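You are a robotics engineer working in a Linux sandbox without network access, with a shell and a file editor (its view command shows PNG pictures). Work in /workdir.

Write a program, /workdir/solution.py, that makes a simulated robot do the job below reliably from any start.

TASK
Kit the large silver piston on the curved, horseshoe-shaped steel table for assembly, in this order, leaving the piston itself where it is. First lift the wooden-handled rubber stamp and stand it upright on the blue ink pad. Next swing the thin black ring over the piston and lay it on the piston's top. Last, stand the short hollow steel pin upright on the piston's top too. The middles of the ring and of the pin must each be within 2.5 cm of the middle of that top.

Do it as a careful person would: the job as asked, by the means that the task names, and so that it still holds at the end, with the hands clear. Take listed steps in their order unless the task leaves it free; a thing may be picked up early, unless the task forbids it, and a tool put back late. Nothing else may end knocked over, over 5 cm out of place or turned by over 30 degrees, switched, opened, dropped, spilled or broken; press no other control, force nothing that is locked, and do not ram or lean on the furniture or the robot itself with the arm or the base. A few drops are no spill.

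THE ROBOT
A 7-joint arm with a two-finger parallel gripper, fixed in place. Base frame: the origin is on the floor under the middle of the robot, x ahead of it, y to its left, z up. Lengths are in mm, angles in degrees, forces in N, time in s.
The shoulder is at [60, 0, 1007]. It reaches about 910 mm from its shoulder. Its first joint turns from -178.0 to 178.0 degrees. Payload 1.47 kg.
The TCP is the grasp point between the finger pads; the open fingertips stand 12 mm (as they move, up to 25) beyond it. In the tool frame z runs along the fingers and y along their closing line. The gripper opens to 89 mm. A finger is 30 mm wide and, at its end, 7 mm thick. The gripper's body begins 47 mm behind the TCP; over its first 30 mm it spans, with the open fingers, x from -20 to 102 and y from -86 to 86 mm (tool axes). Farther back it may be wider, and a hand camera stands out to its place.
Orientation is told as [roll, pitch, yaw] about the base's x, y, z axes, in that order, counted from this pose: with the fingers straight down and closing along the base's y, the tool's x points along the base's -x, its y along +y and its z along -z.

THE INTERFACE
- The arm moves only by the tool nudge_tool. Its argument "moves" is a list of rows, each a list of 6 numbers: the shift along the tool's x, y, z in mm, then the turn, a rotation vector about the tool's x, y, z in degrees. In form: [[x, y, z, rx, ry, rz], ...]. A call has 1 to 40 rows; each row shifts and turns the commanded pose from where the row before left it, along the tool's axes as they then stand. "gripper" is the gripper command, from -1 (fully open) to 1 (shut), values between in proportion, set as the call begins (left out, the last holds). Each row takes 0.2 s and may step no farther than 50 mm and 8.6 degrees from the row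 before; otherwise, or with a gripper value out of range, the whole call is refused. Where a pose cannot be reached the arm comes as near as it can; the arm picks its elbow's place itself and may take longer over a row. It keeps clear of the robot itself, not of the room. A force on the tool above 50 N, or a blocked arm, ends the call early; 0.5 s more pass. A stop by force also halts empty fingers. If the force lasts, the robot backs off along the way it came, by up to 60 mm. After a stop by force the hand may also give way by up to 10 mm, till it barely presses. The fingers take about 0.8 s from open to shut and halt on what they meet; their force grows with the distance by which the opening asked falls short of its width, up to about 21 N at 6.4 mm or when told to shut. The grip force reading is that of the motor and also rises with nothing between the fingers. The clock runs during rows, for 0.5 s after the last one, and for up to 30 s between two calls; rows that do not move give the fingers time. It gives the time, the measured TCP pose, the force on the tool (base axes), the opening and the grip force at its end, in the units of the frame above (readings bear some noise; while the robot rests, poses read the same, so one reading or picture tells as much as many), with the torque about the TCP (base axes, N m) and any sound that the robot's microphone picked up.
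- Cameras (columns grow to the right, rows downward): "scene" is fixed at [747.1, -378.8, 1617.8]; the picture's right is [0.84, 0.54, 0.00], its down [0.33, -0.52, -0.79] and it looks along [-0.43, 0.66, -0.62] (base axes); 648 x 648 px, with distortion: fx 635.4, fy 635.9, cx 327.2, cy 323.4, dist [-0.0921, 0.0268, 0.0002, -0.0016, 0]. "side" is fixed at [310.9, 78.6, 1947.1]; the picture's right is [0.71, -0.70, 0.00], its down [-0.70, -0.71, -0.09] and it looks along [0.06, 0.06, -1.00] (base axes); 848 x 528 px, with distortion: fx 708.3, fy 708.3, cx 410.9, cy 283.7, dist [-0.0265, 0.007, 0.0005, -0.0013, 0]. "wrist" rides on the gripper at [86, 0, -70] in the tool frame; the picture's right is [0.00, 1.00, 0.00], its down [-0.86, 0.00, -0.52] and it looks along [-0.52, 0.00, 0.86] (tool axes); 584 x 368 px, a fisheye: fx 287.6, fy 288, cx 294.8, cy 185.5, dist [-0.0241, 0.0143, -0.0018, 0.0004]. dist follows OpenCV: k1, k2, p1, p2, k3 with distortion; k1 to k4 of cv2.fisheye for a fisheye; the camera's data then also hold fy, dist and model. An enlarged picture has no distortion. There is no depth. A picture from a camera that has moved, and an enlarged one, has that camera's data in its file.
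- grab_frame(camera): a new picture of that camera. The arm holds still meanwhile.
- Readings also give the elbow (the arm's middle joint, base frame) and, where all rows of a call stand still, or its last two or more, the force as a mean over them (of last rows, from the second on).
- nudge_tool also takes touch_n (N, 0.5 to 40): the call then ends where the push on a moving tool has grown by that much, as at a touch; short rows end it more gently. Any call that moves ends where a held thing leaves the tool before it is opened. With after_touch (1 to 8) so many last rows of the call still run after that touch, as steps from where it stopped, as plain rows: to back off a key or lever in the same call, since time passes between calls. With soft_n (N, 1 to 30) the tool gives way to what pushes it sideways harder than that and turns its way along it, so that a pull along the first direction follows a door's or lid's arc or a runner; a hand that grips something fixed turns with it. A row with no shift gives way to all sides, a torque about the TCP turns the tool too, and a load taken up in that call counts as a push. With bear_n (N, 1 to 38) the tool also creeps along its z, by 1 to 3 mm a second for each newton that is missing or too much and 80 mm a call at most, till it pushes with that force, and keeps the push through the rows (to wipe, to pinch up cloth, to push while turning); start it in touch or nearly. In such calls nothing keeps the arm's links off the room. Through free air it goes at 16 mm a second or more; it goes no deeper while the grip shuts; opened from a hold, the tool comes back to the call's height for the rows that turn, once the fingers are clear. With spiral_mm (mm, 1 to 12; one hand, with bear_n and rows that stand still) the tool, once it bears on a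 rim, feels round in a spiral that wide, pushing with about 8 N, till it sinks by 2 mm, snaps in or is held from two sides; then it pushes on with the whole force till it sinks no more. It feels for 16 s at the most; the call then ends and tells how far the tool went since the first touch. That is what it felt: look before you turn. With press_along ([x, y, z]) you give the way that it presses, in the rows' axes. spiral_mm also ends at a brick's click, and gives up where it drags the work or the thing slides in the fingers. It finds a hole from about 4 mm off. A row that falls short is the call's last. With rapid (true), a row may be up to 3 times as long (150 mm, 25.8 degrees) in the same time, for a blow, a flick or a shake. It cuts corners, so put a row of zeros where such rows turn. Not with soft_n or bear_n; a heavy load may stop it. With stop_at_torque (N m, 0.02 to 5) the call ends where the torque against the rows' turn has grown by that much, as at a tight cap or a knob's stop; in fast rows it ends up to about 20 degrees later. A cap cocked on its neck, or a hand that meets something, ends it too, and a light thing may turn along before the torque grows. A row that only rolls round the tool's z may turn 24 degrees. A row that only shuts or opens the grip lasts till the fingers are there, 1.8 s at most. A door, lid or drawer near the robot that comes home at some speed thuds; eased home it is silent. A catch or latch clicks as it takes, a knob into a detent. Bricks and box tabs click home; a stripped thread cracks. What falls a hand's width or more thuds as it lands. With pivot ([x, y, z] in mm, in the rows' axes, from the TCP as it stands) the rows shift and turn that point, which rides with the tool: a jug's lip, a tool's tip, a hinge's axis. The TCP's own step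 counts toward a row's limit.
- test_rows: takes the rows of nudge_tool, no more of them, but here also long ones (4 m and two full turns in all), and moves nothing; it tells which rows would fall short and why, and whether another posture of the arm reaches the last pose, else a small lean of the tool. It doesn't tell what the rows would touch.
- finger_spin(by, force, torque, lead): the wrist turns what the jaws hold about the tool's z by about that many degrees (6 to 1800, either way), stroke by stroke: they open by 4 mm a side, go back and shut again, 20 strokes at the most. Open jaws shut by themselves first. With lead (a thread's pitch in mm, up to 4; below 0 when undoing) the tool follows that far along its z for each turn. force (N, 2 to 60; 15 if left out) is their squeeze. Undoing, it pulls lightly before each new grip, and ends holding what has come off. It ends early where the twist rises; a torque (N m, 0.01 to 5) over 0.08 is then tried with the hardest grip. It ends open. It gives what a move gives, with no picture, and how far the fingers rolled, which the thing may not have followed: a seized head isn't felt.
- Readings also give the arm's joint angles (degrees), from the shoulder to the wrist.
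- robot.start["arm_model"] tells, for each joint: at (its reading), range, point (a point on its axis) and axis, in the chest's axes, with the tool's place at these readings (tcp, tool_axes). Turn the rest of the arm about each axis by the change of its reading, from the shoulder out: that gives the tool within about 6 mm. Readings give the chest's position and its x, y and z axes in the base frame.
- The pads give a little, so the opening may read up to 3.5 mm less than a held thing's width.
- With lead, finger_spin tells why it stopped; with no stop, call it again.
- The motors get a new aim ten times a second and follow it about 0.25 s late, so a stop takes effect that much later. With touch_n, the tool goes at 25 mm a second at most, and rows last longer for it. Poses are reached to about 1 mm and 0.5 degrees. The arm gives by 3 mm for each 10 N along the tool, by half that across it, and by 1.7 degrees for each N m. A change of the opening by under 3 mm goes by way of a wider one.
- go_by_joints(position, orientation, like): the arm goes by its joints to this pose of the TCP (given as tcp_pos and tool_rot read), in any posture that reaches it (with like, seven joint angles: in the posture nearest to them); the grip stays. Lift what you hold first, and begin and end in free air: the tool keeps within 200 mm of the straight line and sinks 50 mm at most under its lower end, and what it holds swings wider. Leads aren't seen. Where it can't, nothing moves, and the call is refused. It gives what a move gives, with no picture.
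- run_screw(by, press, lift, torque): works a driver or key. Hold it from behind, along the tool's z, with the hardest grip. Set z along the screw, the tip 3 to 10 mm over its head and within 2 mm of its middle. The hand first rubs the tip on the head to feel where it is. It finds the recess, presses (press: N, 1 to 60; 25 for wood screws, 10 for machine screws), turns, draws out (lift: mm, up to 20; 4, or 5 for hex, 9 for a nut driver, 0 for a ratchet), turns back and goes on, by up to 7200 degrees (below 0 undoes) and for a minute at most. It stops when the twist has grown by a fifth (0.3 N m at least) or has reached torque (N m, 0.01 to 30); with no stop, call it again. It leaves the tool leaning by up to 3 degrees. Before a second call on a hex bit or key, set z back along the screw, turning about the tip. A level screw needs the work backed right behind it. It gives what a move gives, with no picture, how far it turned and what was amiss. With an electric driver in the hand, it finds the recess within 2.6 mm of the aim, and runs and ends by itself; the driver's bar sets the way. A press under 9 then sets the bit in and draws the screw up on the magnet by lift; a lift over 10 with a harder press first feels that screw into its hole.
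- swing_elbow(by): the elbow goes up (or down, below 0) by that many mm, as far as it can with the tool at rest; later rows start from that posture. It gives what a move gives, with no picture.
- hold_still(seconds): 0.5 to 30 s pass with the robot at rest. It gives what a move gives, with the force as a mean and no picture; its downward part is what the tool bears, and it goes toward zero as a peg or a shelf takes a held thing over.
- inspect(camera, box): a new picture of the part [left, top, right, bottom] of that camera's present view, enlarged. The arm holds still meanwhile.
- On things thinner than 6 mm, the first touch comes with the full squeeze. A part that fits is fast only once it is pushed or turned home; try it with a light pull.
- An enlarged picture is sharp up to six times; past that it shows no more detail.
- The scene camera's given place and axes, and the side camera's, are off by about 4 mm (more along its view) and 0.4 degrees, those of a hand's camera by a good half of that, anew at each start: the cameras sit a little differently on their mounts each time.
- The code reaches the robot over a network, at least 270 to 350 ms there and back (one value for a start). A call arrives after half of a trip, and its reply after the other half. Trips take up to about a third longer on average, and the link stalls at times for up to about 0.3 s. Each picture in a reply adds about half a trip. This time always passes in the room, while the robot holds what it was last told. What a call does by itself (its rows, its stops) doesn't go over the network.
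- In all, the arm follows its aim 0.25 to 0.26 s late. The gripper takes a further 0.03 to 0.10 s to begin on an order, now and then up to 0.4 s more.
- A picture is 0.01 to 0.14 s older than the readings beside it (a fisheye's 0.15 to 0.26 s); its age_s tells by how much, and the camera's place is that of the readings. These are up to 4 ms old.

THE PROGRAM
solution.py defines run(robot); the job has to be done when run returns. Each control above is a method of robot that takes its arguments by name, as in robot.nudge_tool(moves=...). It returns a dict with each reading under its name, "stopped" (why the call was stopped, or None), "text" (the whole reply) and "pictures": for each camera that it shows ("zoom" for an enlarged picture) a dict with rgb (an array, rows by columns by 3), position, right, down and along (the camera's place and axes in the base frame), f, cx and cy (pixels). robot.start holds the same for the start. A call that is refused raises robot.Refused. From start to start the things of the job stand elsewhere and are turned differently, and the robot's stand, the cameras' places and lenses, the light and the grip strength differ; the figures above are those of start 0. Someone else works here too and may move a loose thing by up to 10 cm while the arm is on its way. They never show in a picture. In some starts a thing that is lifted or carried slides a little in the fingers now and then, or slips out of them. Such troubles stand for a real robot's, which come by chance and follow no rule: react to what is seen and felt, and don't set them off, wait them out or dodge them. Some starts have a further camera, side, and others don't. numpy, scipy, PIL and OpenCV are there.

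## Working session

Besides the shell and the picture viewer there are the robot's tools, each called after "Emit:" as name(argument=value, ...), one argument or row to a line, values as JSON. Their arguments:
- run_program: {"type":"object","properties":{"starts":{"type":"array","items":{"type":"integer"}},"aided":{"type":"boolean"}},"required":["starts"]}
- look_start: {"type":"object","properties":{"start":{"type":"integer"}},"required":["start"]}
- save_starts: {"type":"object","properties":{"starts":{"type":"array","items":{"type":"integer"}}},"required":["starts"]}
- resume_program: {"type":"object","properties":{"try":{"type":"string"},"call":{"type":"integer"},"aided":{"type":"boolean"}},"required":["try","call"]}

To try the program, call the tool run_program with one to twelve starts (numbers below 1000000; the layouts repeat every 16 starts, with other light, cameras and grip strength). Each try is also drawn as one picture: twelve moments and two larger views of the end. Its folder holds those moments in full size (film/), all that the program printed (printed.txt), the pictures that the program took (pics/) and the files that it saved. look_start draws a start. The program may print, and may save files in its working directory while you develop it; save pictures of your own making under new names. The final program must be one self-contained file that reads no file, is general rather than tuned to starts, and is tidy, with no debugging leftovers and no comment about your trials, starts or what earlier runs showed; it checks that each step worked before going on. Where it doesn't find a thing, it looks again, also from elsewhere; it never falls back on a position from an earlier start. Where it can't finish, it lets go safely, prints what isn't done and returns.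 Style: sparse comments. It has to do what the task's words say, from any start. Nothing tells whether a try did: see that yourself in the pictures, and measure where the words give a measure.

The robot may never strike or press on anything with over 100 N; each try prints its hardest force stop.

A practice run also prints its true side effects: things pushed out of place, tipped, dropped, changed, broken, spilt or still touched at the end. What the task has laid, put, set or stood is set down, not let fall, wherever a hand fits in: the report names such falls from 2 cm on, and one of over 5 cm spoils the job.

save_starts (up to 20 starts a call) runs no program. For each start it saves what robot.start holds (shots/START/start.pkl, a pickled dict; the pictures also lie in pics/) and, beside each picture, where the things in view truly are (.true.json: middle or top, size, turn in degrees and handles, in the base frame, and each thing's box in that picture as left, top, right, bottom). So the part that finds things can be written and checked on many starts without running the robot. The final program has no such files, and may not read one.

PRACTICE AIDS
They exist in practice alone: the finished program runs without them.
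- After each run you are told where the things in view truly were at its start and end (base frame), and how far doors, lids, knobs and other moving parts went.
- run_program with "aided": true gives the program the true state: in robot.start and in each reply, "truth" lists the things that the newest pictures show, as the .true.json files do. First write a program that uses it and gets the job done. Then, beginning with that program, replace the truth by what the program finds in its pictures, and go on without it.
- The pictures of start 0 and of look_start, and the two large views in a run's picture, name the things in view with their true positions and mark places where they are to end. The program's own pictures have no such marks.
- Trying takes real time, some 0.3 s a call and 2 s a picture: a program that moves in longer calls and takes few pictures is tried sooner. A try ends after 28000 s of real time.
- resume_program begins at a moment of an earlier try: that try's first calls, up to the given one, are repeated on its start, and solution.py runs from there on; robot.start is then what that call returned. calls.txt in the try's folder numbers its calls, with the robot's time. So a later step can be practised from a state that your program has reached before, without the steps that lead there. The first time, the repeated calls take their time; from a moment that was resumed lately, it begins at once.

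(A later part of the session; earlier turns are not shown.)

View /workdir/view/all_scene.png

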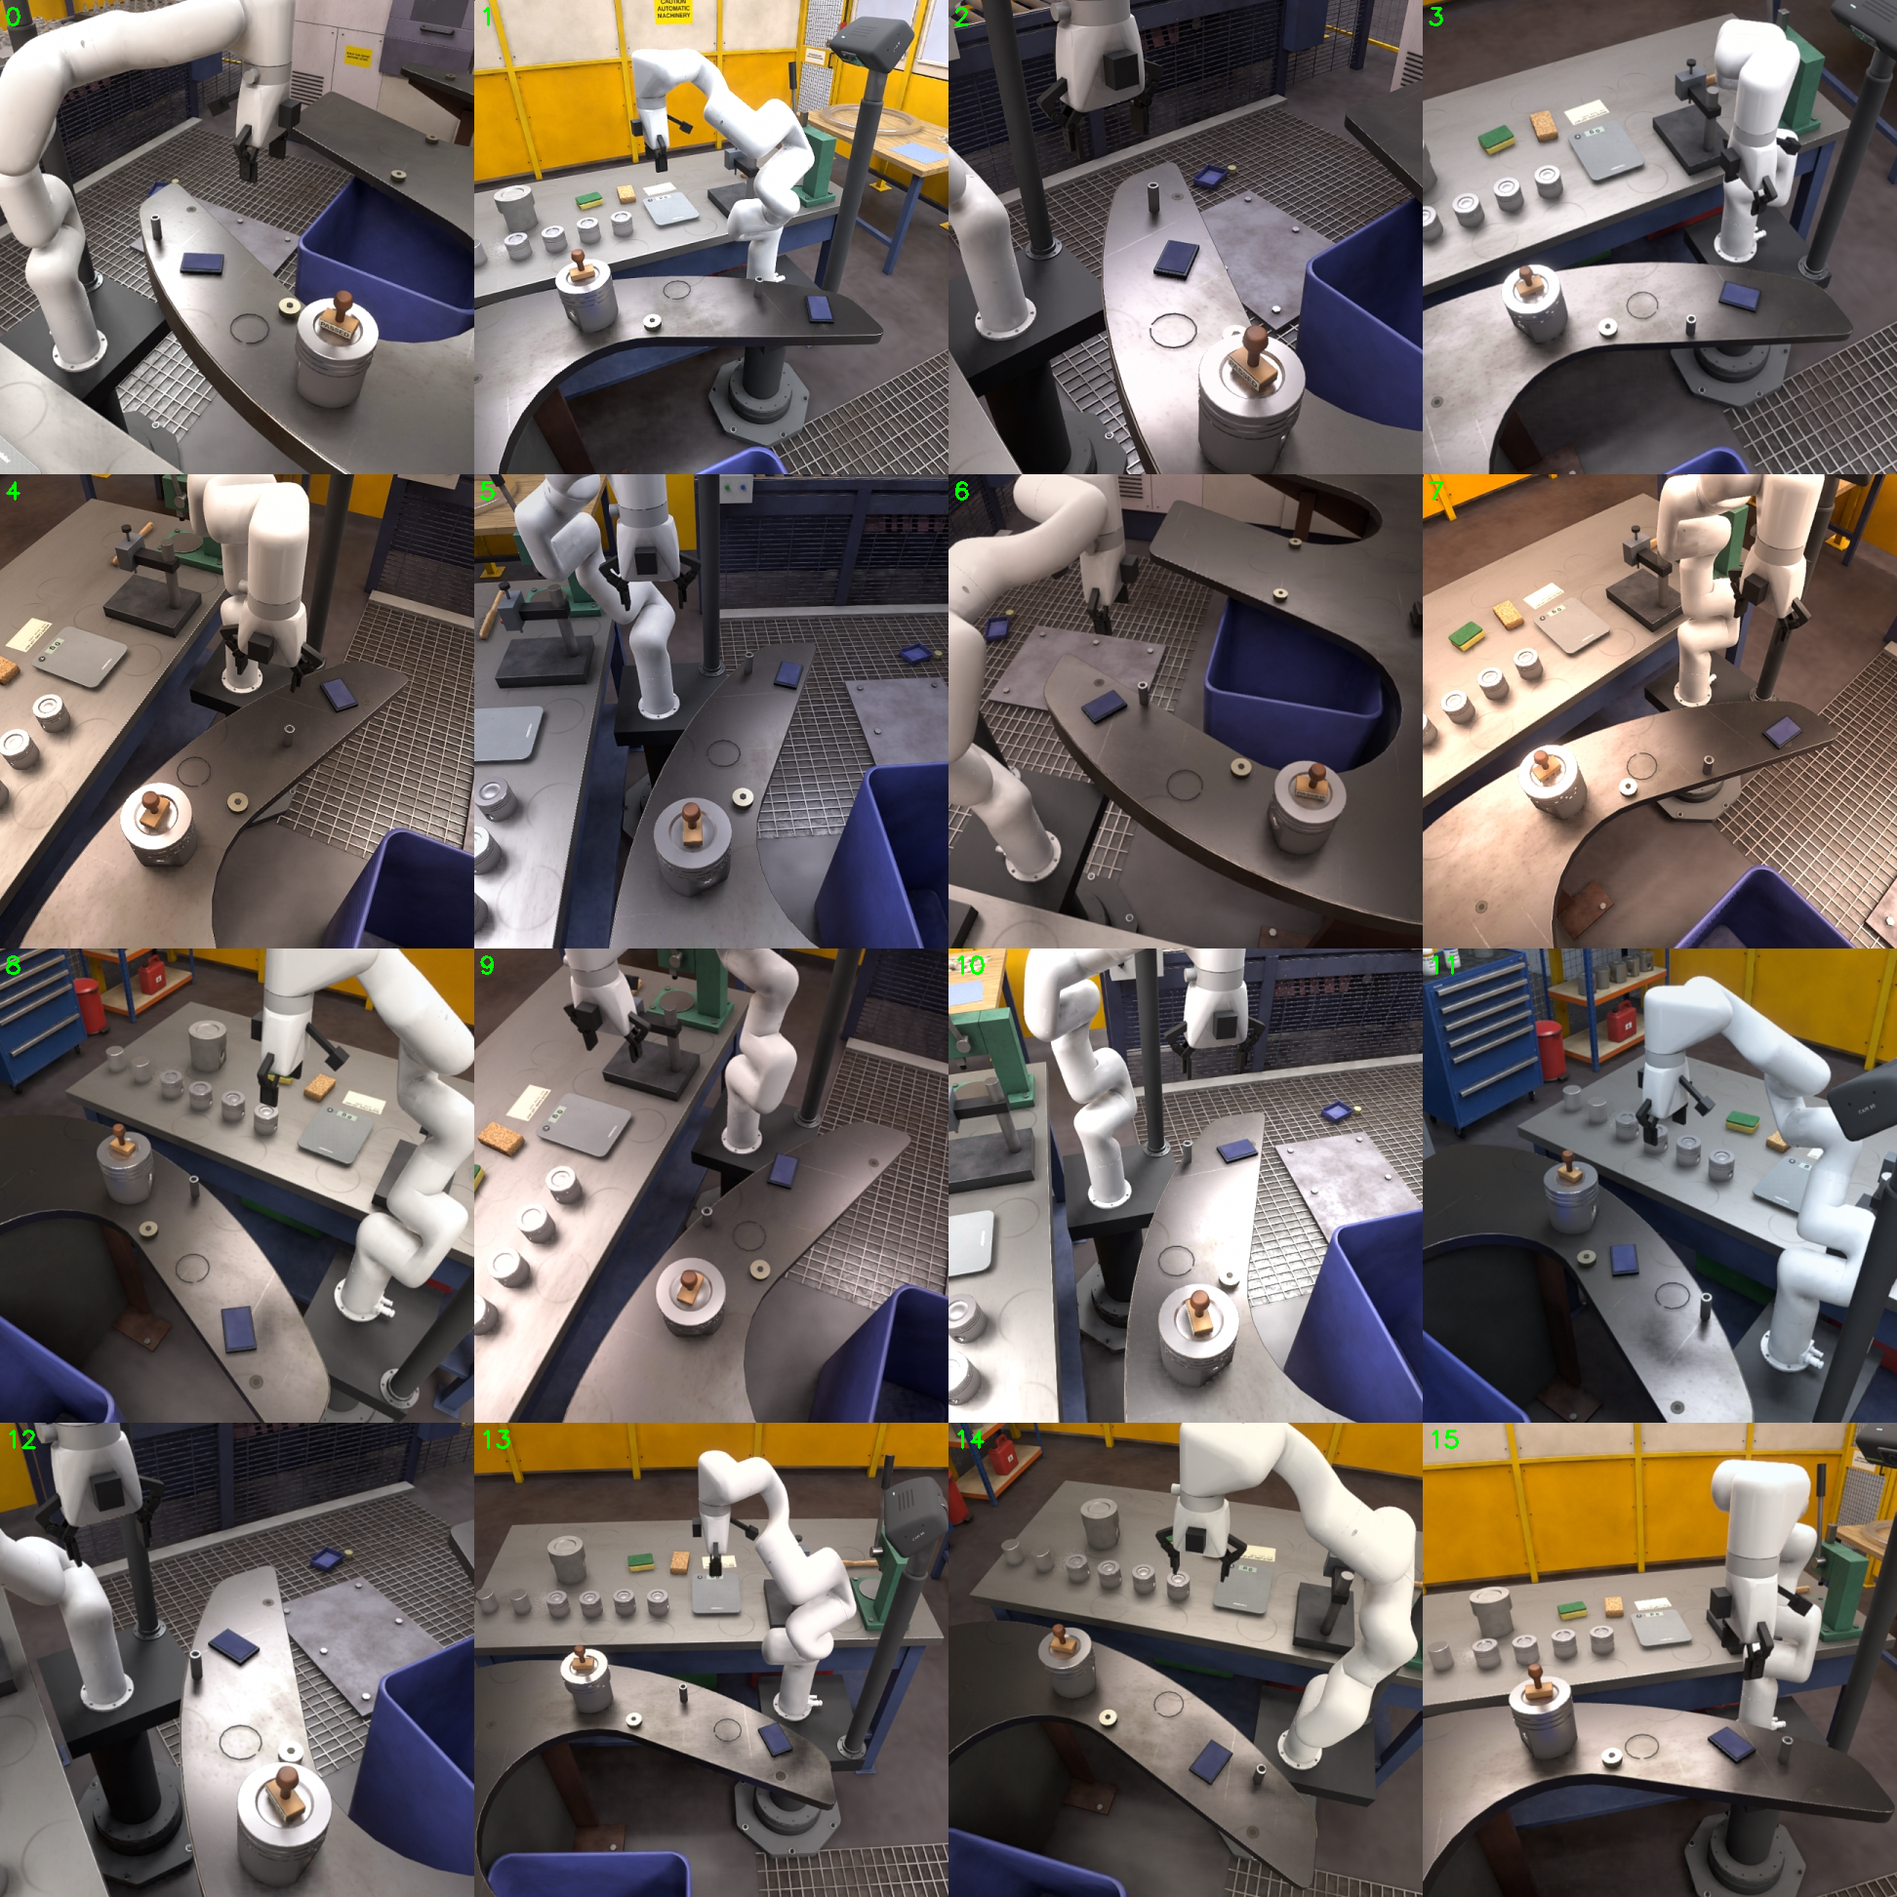

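View /workdir/view/all_wrist.png

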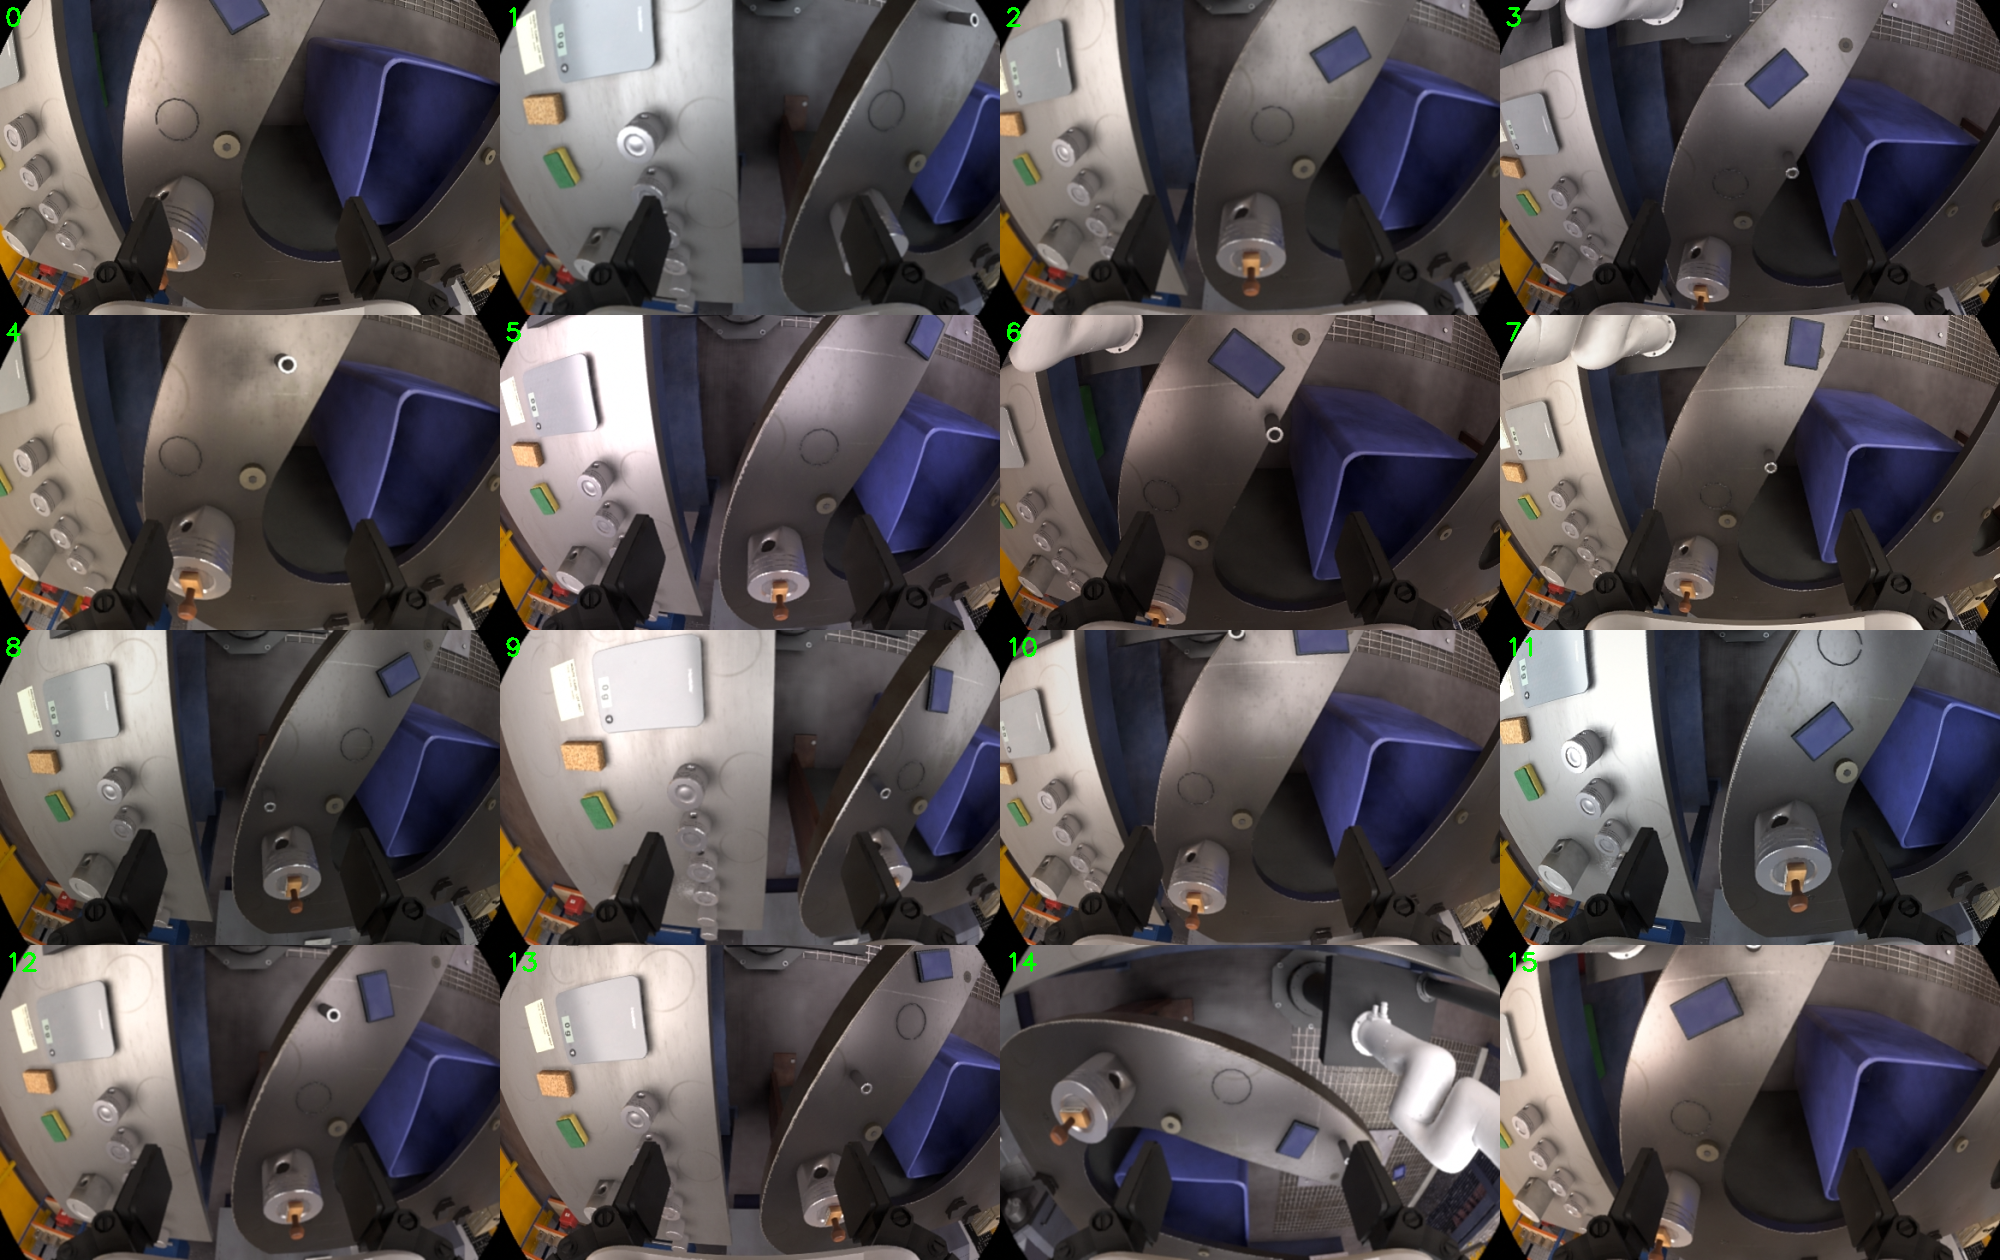

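```bash
cd /workdir; mkdir -p dev; cat > dev/motion0.py <<'EOF'
import numpy as np, cv2, pickle
from scipy.spatial.transform import Rotation as Rot

DOWN = np.diag([-1.0, 1.0, -1.0])

def tool_axes(rpy):
    return Rot.from_euler('xyz', rpy, degrees=True).as_matrix() @ DOWN

class Arm:
    def __init__(s, robot):
        s.robot = robot
        s.last = robot.start
        s.p = np.array(robot.start['tcp_pos'], float)
        s.R = tool_axes(robot.start['tool_rot'])
    def rows(s, p, R, step=45, turn=8):
        p = np.asarray(p, float)
        rv = Rot.from_matrix(s.R.T @ R).as_rotvec()
        n = max(1, int(np.ceil(np.linalg.norm(p - s.p) / step)), int(np.ceil(np.degrees(np.linalg.norm(rv)) / turn)))
        out = []
        for i in range(n):
            Ri = s.R @ Rot.from_rotvec(rv * i / n).as_matrix()
            out.append([*map(float, Ri.T @ (p - s.p) / n), *map(float, np.degrees(rv) / n)])
        return out
    def go(s, p, R=None, step=45, **kw):
        R = s.R if R is None else R
        rows = s.rows(p, R, step)
        for i in range(0, len(rows), 40):
            r = s.robot.nudge_tool(moves=rows[i:i+40], **kw)
        s.p, s.R = np.array(p, float), R
        s.last = r
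        return r
EOF
cat dev/motion0.py > solution.py; cat >> solution.py <<'EOF'

def proj(c, P):
    d = np.asarray(P, float) - c['position']
    x, y, z = d @ c['right'], d @ c['down'], d @ c['along']
    r = np.hypot(x, y); th = np.arctan2(r, z); k = c['dist']
    td = th * (1 + k[0]*th**2 + k[1]*th**4 + k[2]*th**6 + k[3]*th**8)
    return c['cx'] + c['f'] * td * x / r, c['cy'] + c['fy'] * td * y / r

def run(robot):
    T = {t['name']: t for t in robot.start['truth']} if isinstance(robot.start['truth'], list) else None
    print(robot.start['truth'])
    a = Arm(robot)
    for name, dz in (('rubber stamp', 80), ('piston ring', 130), ('ink pad', 150), ('piston pin', 110)):
        c = np.array(T[name]['centre'])
        yaw = np.degrees(np.arctan2(c[1], c[0] - 60))
        R = tool_axes([0, 0, yaw])
        a.go([a.p[0], a.p[1], 1220])
        a.go([c[0], c[1], 1220], R)
        r = a.go([c[0], c[1], c[2] + dz], R)
        print(name, r['text'], r.keys(), list(r['pictures']))
        g = robot.grab_frame(camera='wrist')
        print(g['text'], g.keys())
        u, v = proj(g['pictures']['wrist'], c)
        z = robot.inspect(camera='wrist', box=[int(u-80), int(v-80), int(u+80), int(min(v+80, 367))])
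        print(z['text'], {k: (v if k != 'rgb' else v.shape) for k, v in z['pictures']['zoom'].items()})
    z = robot.inspect(camera='scene', box=[400, 390, 520, 510])
    print(z['text'], {k: (v if k != 'rgb' else v.shape) for k, v in z['pictures']['zoom'].items()})
EOF
```

```text
(no output)
```

Emit:
run_program(
  starts=[0],
  aided=true,
)

```text
start 0: the program ran to its end; ended at 24 s after 21 calls; force stops 0; side effects: none; picture: runs/002_start0/film.png
truly, at the start (base frame, mm): rubber stamp middle [615.0, 105.0, 1103.0], turned 0.0 degrees; ink pad middle [266.0, 219.0, 951.0], turned 29.0 degrees; piston ring middle [447.0, 122.0, 947.0], turned -75.0 degrees; large piston middle [615.0, 105.0, 1007.0], turned 25.0 degrees; piston pin middle [121.0, 239.0, 975.0], turned -107.0 degrees
truly, at the end (base frame, mm): rubber stamp middle [615.0, 105.0, 1103.0], turned 0.0 degrees; ink pad middle [266.0, 219.0, 951.0], turned 29.0 degrees; piston ring middle [447.0, 122.0, 947.0], turned -75.0 degrees; large piston middle [615.0, 105.0, 1007.0], turned 25.0 degrees; piston pin middle [121.0, 239.0, 975.0], turned -107.0 degrees
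0021]), 'down': array([0.8226, 0.2338, 0.5183]), 'along': array([ 0.4993,  0.1393, -0.8551]), 'f': 953.2, 'cx': 449.5, 'cy': 317.0, 'age_s': 0.234, 'rgb': (584, 584, 3)}
ink pad t: 16.2
tcp_pos: [232.8, 248.9, 1103.3]
tool_rot: [0.0, 0.0, 45.1]
force: [-0.5, 0.5, 0.2]
torque: [-0.06, -0.01, 0.0]
grip_width: 88.8
finger_force: 0.0
joint angles: [53.0, -33.4, 1.5, 124.7, 0.9, 88.7, -170.9]
elbow: [-12.9, -92.6, 1279.7]
joints allow a turn about the tool's z of: [200.0, -70.0]
chest position: [0.0, -0.1, 1007.1]
chest axes: [[1.0, 0.0, 0.0], [0.0, 1.0, 0.0], [0.0, 0.0, 1.0]] dict_keys(['stopped', 'text', 't', 'tcp_pos', 'tool_rot', 'force', 'torque', 'grip_width', 'finger_force', 'joint angles', 'elbow', "joints allow a turn about the tool's z of", 'chest position', 'chest axes', 'truth', 'pictures']) []
taken dict_keys(['stopped', 'text', 'taken', 'truth', 'pictures'])
3.14 times; it has an f, cx and cy of its own {'position': array([ 172.2,  187.6, 1172.7]), 'right': array([-0.7096,  0.7046,  0.0017]), 'down': array([0.6033, 0.6063, 0.5181]), 'along': array([ 0.3641,  0.3687, -0.8553]), 'f': 903.9, 'cx': 494.8, 'cy': 471.8, 'age_s': 0.25, 'rgb': (584, 584, 3)}
piston pin t: 21.8
tcp_pos: [87.7, 272.4, 1086.3]
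tool_rot: [0.1, 0.1, 74.0]
force: [-0.4, -0.1, -0.2]
torque: [0.01, 0.04, 0.0]
grip_width: 88.8
finger_force: 0.1
joint angles: [90.5, -39.7, -4.2, 131.3, -2.6, 88.5, -166.6]
elbow: [65.6, -148.7, 1263.6]
joints allow a turn about the tool's z of: [240.0, -60.0]
chest position: [0.1, -0.2, 1007.1]
chest axes: [[1.0, 0.0, 0.0], [0.0, 1.0, 0.0001], [0.0, -0.0001, 1.0]] dict_keys(['stopped', 'text', 't', 'tcp_pos', 'tool_rot', 'force', 'torque', 'grip_width', 'finger_force', 'joint angles', 'elbow', "joints allow a turn about the tool's z of", 'chest position', 'chest axes', 'truth', 'pictures']) []
taken dict_keys(['stopped', 'text', 'taken', 'truth', 'pictures'])
3.04 times; it has an f, cx and cy of its own {'position': array([  63.8,  190. , 1155.3]), 'right': array([-0.9613,  0.2755,  0.0018]), 'down': array([0.2368, 0.8229, 0.5165]), 'along': array([ 0.1409,  0.497 , -0.8563]), 'f': 874.1, 'cx': 526.5, 'cy': 514.3, 'age_s': 0.257, 'rgb': (584, 584, 3)}
5.25 times; it has an f, cx and cy of its own {'position': array([ 747.1, -378.8, 1617.8]), 'right': array([0.8415, 0.5403, 0.    ]), 'down': array([ 0.3325, -0.5179, -0.7882]), 'along': array([-0.4258,  0.6633, -0.6154]), 'f': 3338.6, 'cx': -383.8, 'cy': -349.6, 'age_s': 0.076, 'rgb': (648, 648, 3)}
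```

```bash
cd /workdir/runs/002_start0; ls . pics film; cat calls.txt | cut -c1-250; head -c 4000 printed.txt
```

```text
.:
calls.txt
film
film.png
pics
printed.txt
solution.py

film:
00_0s.png
01_0s.png
02_6s.png
03_6s.png
04_11s.png
05_11s.png
06_17s.png
07_17s.png
08_22s.png
09_22s.png
10_24s.png
11_24s.png

pics:
000_scene.json
000_scene.png
000_side.json
000_side.png
000_wrist.json
000_wrist.png
004_wrist.json
004_wrist.png
005_zoom.json
005_zoom.png
010_wrist.json
010_wrist.png
011_zoom.json
011_zoom.png
016_wrist.json
016_wrist.png
018_zoom.json
018_zoom.png
022_wrist.json
022_wrist.png
024_zoom.json
024_zoom.png
025_zoom.json
025_zoom.png
1 0.9 s nudge_tool
2 3.2 s nudge_tool
3 4.5 s nudge_tool
4 4.8 s grab_frame
5 5.3 s inspect
6 6.7 s nudge_tool
7 8.6 s nudge_tool
8 10.2 s nudge_tool
9 10.6 s grab_frame
10 11.1 s inspect
11 12.9 s nudge_tool
12 14.8 s nudge_tool
13 16.2 s nudge_tool
14 16.6 s grab_frame
15 17.1 s inspect
16 18.7 s nudge_tool
17 20.4 s nudge_tool
18 21.8 s nudge_tool
19 22.2 s grab_frame
20 22.7 s inspect
21 23.2 s inspect
[{'name': 'rubber stamp', 'centre': [615.0, 105.0, 1103.0], 'size': [54.0, 30.0, 70.0], 'yaw': 0.0, 'tilt': 0, 'foot_top_z': [1068.0, 1138.0]}, {'name': 'ink pad', 'centre': [266.0, 219.0, 951.0], 'size': [90.0, 60.0, 13.0], 'yaw': 29.0, 'tilt': 0, 'foot_top_z': [945.0, 958.0]}, {'name': 'piston ring', 'centre': [447.0, 122.0, 947.0], 'size': [77.0, 77.0, 6.0], 'yaw': -75.0, 'tilt': 0, 'foot_top_z': [944.0, 950.0]}, {'name': 'large piston', 'centre': [615.0, 105.0, 1007.0], 'size': [125.0, 125.0, 125.0], 'yaw': 25.0, 'tilt': 0, 'foot_top_z': [945.0, 1070.0]}, {'name': 'piston pin', 'centre': [121.0, 239.0, 975.0], 'size': [22.0, 22.0, 60.0], 'yaw': -107.0, 'tilt': 0, 'foot_top_z': [945.0, 1005.0]}]
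rubber stamp t: 4.5
tcp_pos: [578.4, 126.0, 1182.5]
tool_rot: [-0.2, 0.1, 9.1]
force: [-0.1, 0.0, 0.3]
torque: [-0.03, 0.01, -0.02]
grip_width: 88.8
finger_force: 0.0
joint angles: [13.0, 19.6, 1.2, 55.3, -0.7, 105.3, -175.1]
elbow: [203.7, 35.5, 1266.0]
joints allow a turn about the tool's z of: [360.0, 0.0]
chest position: [0.1, -0.1, 1007.1]
chest axes: [[1.0, 0.0, 0.0], [0.0, 1.0, 0.0], [0.0, 0.0, 1.0]] dict_keys(['stopped', 'text', 't', 'tcp_pos', 'tool_rot', 'force', 'torque', 'grip_width', 'finger_force', 'joint angles', 'elbow', "joints allow a turn about the tool's z of", 'chest position', 'chest axes', 'truth', 'pictures']) []
taken dict_keys(['stopped', 'text', 'taken', 'truth', 'pictures'])
3.26 times; it has an f, cx and cy of its own {'position': array([ 494. ,  112.7, 1252.3]), 'right': array([-0.1576,  0.9875, -0.0032]), 'down': array([0.8455, 0.1365, 0.5162]), 'along': array([ 0.5102,  0.0786, -0.8565]), 'f': 937.1, 'cx': 443.8, 'cy': 155.9, 'age_s': 0.257, 'rgb': (584, 584, 3)}
piston ring t: 10.2
tcp_pos: [410.3, 146.6, 1077.5]
tool_rot: [-0.2, -0.1, 15.7]
force: [0.5, -0.6, 0.6]
torque: [0.03, 0.03, -0.01]
grip_width: 88.8
finger_force: 0.0
joint angles: [15.9, -19.3, 5.7, 118.2, 1.7, 81.0, -174.7]
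elbow: [13.5, -9.4, 1300.0]
joints allow a turn about the tool's z of: [360.0, 0.0]
chest position: [0.1, -0.1, 1007.1]
chest axes: [[1.0, 0.0, 0.0], [0.0, 1.0, 0.0], [0.0, 0.0, 1.0]] dict_keys(['stopped', 'text', 't', 'tcp_pos', 'tool_rot', 'force', 'torque', 'grip_width', 'finger_force', 'joint angles', 'elbow', "joints allow a turn about the tool's z of", 'chest position', 'chest axes', 'truth', 'pictures']) []
taken dict_keys(['stopped', 'text', 'taken', 'truth', 'pictures'])
3.31 times; it has an f, cx and cy of its own {'position': array([ 327.2,  123.4, 1146.6]), 'right': array([-0.2722,  0.9622, -0.0021]), 'down': array([0.8226, 0.2338, 0.5183]), 'along': array([ 0.4993,  0.1393, -0.8551]), 'f': 953.2, 'cx': 449.5, 'cy': 317.0, 'age_s': 0.234, 'rgb': (584, 584, 3)}
ink pad t: 16.2
tcp_pos: [232.8, 248.9, 1103.3]
tool_rot: [0.0, 0.0, 45.1]
force: [-0.5, 0.5, 0.2]
torque: [-0.06, -0.01, 0.0]
grip_width: 88.8
finger_force: 0.0
joint angles: [53.0, -33.4, 1.5, 124.7, 0.9, 88.7, -170.9]
elbow: [-12.9, -92.6, 1279.7]
joints allow a turn about the tool's z of: [200.0, -70.0]
chest position: [0.0, -0.1, 1007.1]
chest axes: [[1.0, 0.0, 0.0], [0.0, 1.0, 0.0], [0.0, 0.0, 1.0]] dict_keys(['stopped', 'text', 't', 'tcp_pos', 'tool_rot', 'force', 'torque', 'grip_width', 'finger_force', 'joint angles', 'elbow', "joints allow a turn about the tool's z of", 'chest position', 'chest axes', 'truth', 'pictures']) []
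taken dict_keys(['stopped', 'text', 'taken', 'truth', 'pictures'])
3.14 times; it has an f, cx and cy of its own {'position': array([ 172.2,  187.6, 1172.7]), 'right': array([-0.7096,  0.7046,  0.0017]), 'down': array([0.6033, 0.6063, 0.5181]), 'along': array([ 0.3641,  0.3687, -0.8553]), 'f': 903.9, 'cx': 494.8, 'cy': 471.8, 'age_s': 0.25, 'rgb': (584, 584, 3)}
piston pin t: 21.8
tcp_pos: [87.7, 272.4, 1086.3]
tool_rot: [0.1, 0.1, 74.0]
force: [-0.4, -0.1, -0.2]
torque: [0.01, 0.04, 0.0]
grip_width: 88.8
finger_force: 0.1
joint angles: [90.5, -39.7, -4.2, 131.3, -2.6, 88.5, -166.6]
elbow: [65.6, -148.7, 1263.6]
joints 
```

View /workdir/runs/002_start0/film.png

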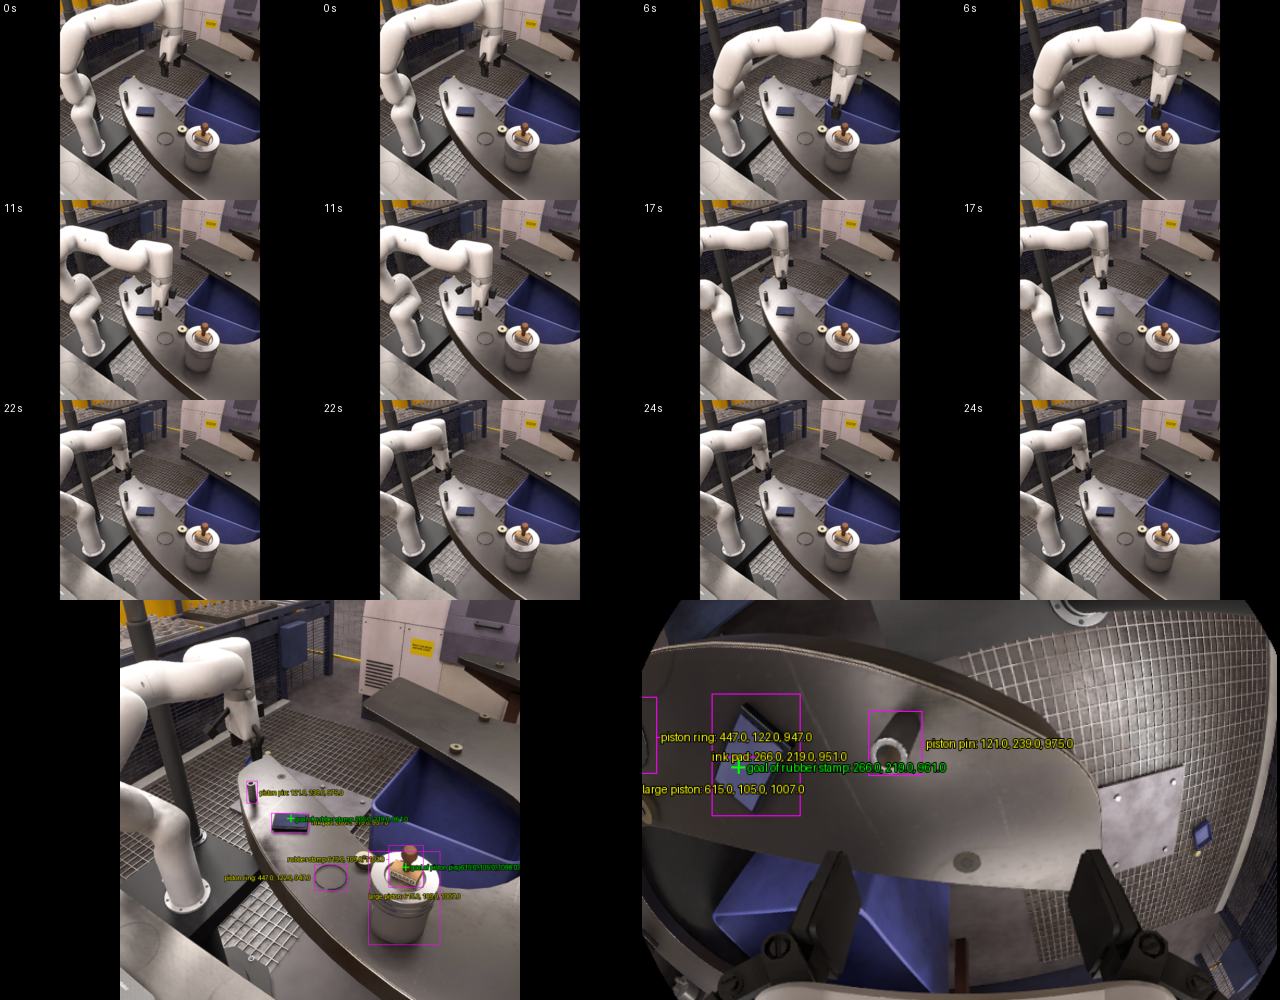

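```bash
cd /workdir; cat > dev/mont.py <<'EOF'
import sys,cv2,numpy as np
def mont(files,out,cols=3,w=500,h=None,labels=None):
    ims=[]
    for i,f in enumerate(files):
        im=cv2.imread(f) if isinstance(f,str) else f
        if im.ndim==2: im=cv2.cvtColor(im,cv2.COLOR_GRAY2BGR)
        hh=h or w
        s=min(w/im.shape[1],hh/im.shape[0])
        im=cv2.resize(im,None,fx=s,fy=s,interpolation=cv2.INTER_AREA if s<1 else cv2.INTER_CUBIC)
        c=np.zeros((hh,w,3),np.uint8); c[:min(hh,im.shape[0]),:min(w,im.shape[1])]=im[:hh,:w]
        lab=labels[i] if labels else ('/'.join(f.split('/')[-3::2])[:-4] if isinstance(f,str) else '')
        cv2.putText(c,str(lab),(3,14),0,0.45,(0,255,0),1); ims.append(c)
    while len(ims)%cols: ims.append(np.zeros_like(ims[0]))
    cv2.imwrite(out,np.vstack([np.hstack(ims[i:i+cols]) for i in range(0,len(ims),cols)]))
if __name__=='__main__':
    a=sys.argv
    wh=[int(x) for x in a[3].split('x')]
    mont(a[4:],a[1],int(a[2]),*wh)
EOF
python3 dev/mont.py view/m.png 3 560 runs/002_start0/pics/*zoom.png runs/002_start0/pics/004_wrist.png
```

```text
(no output)
```

View /workdir/view/m.png

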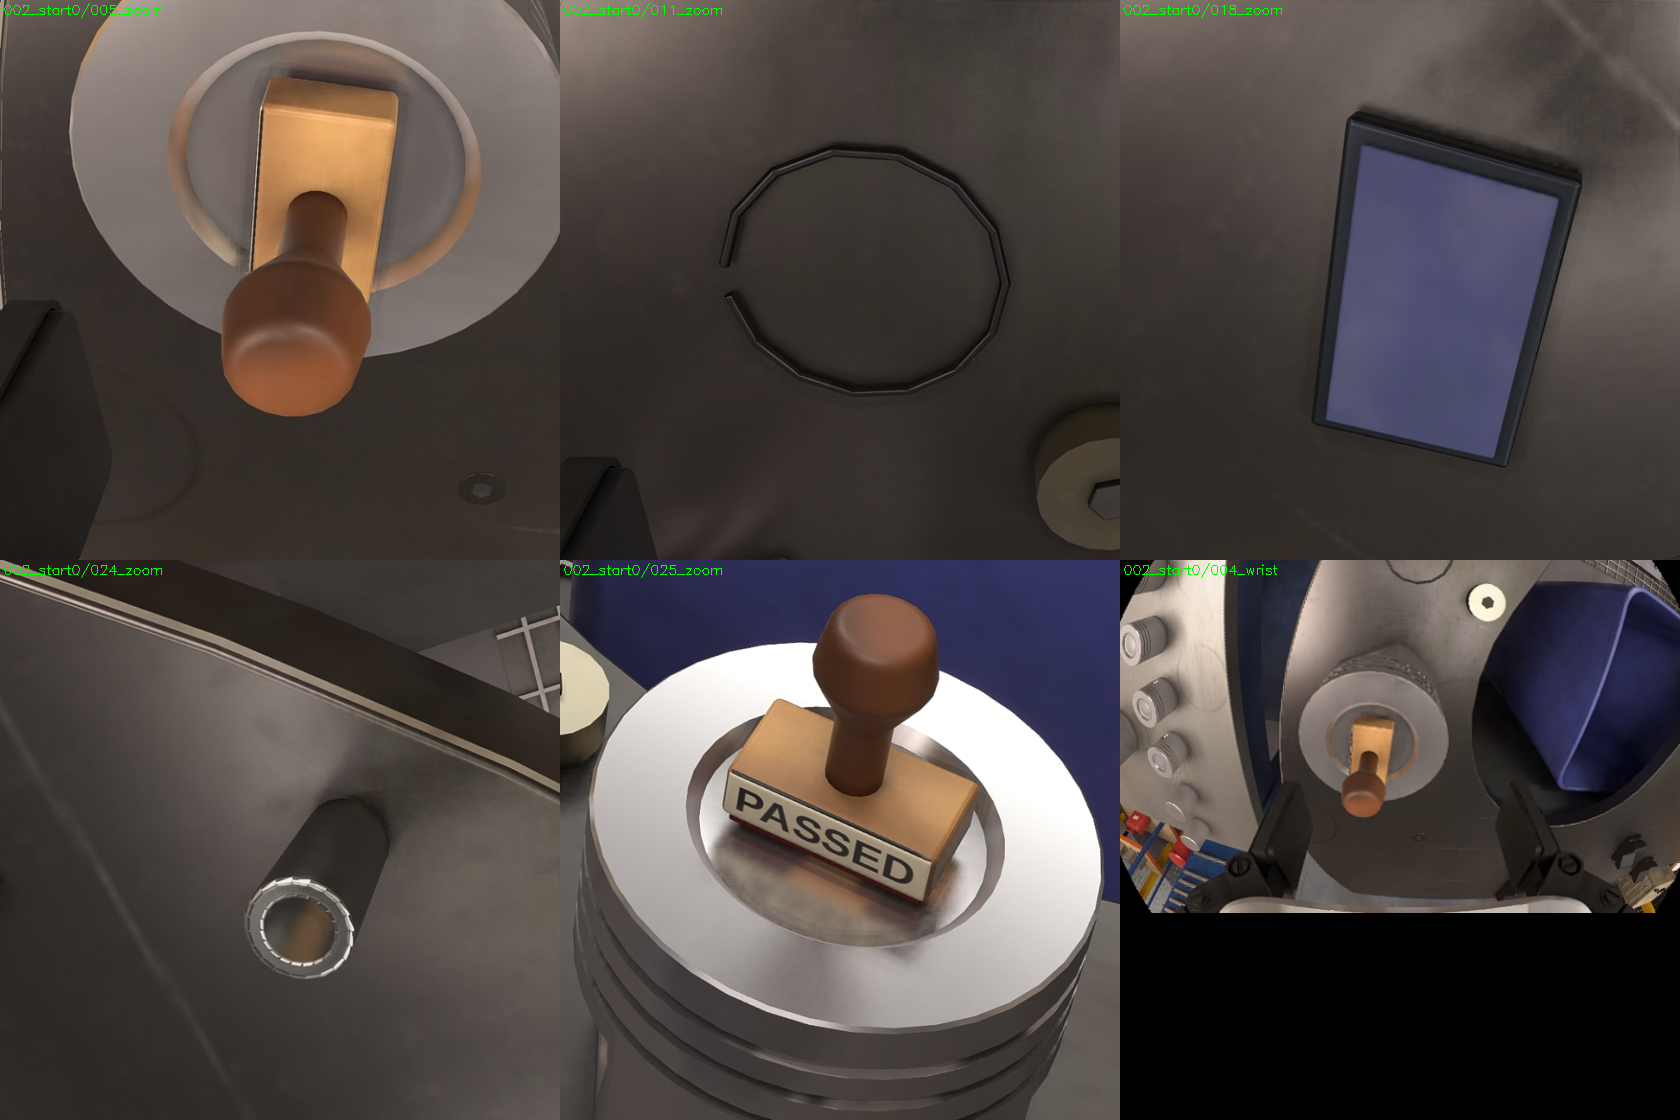

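```bash
cd /workdir; cat > dev/cam.py <<'EOF'
import numpy as np, cv2, json, pickle, glob
def project(c, P):
    d = np.asarray(P, float) - c['position']
    x, y, z = d @ c['right'], d @ c['down'], d @ c['along']
    if c.get('model') == 'fisheye':
        r = np.hypot(x, y) + 1e-9; th = np.arctan2(r, z); k = c['dist']
        s = th * (1 + k[0]*th**2 + k[1]*th**4 + k[2]*th**6 + k[3]*th**8) / r
        a, b = x*s, y*s
    else:
        a, b = x/z, y/z
        if 'dist' in c:
            k1,k2,p1,p2,k3 = c['dist']; r2=a*a+b*b; s=1+k1*r2+k2*r2**2+k3*r2**3
            a, b = a*s+2*p1*a*b+p2*(r2+2*a*a), b*s+p1*(r2+2*b*b)+2*p2*a*b
    return np.stack([c['cx'] + c['f'] * a, c['cy'] + c.get('fy', c['f']) * b], -1)
def load(png):
    c = json.load(open(png[:-4]+'.json'))
    c = {k:(np.array(v) if isinstance(v,list) else v) for k,v in c.items()}
    c['rgb'] = cv2.imread(png)[...,::-1].copy()
    return c
def warp(c, o, ex, ey, nx, ny):
    X, Y = np.meshgrid(np.arange(nx), np.arange(ny))
    P = np.asarray(o) + X[...,None]*np.asarray(ex) + Y[...,None]*np.asarray(ey)
    uv = project(c, P).astype(np.float32)
    return cv2.remap(c['rgb'], uv[...,0], uv[...,1], cv2.INTER_CUBIC)
EOF
python3 - <<'EOF'
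import sys; sys.path.insert(0,'dev')
from cam import *
out=[]
for s,ax in ((5,1),(15,0),(0,0)):
    d=pickle.load(open(f'shots/{s}/start.pkl','rb')); c=d['pictures']['scene']; t=np.array(d['tcp_pos'])
    e=np.zeros(3); e[ax]=0.5
    im=warp(c,t-e*300+[0,0,250],e,[0,0,-0.5],600,600)[...,::-1].copy()
    for k in range(0,600,100):
        cv2.line(im,(k,0),(k,599),(0,255,0),1); cv2.line(im,(0,k),(599,k),(0,255,0),1)
    out.append(im)
cv2.imwrite('view/m.png',np.hstack(out))
# stamp / piston / ring / pin sizes
out=[]
for f,z,cen in (('005',1070,(615,105)),('005',1088,(615,105)),('011',947,(447,122)),('018',958,(266,219)),('024',1005,(121,239))):
    c=load(f'runs/002_start0/pics/{f}_zoom.png')
    im=warp(c,[cen[0]-70,cen[1]+70,z],[0.4,0,0],[0,-0.4,0],350,350)[...,::-1].copy()
    for k in range(0,350,25):
        for j in range(0,350,25): cv2.circle(im,(k,j),1,(0,255,0) if (k,j)!=(175,175) else (0,0,255),-1)
    out.append(im)
a=cv2.imread('view/m.png'); b=np.hstack(out); b=np.pad(b,((0,0),(0,a.shape[1]-b.shape[1]),(0,0)))
cv2.imwrite('view/m.png',np.vstack([a,b]))
EOF
```

```text
(no output)
```

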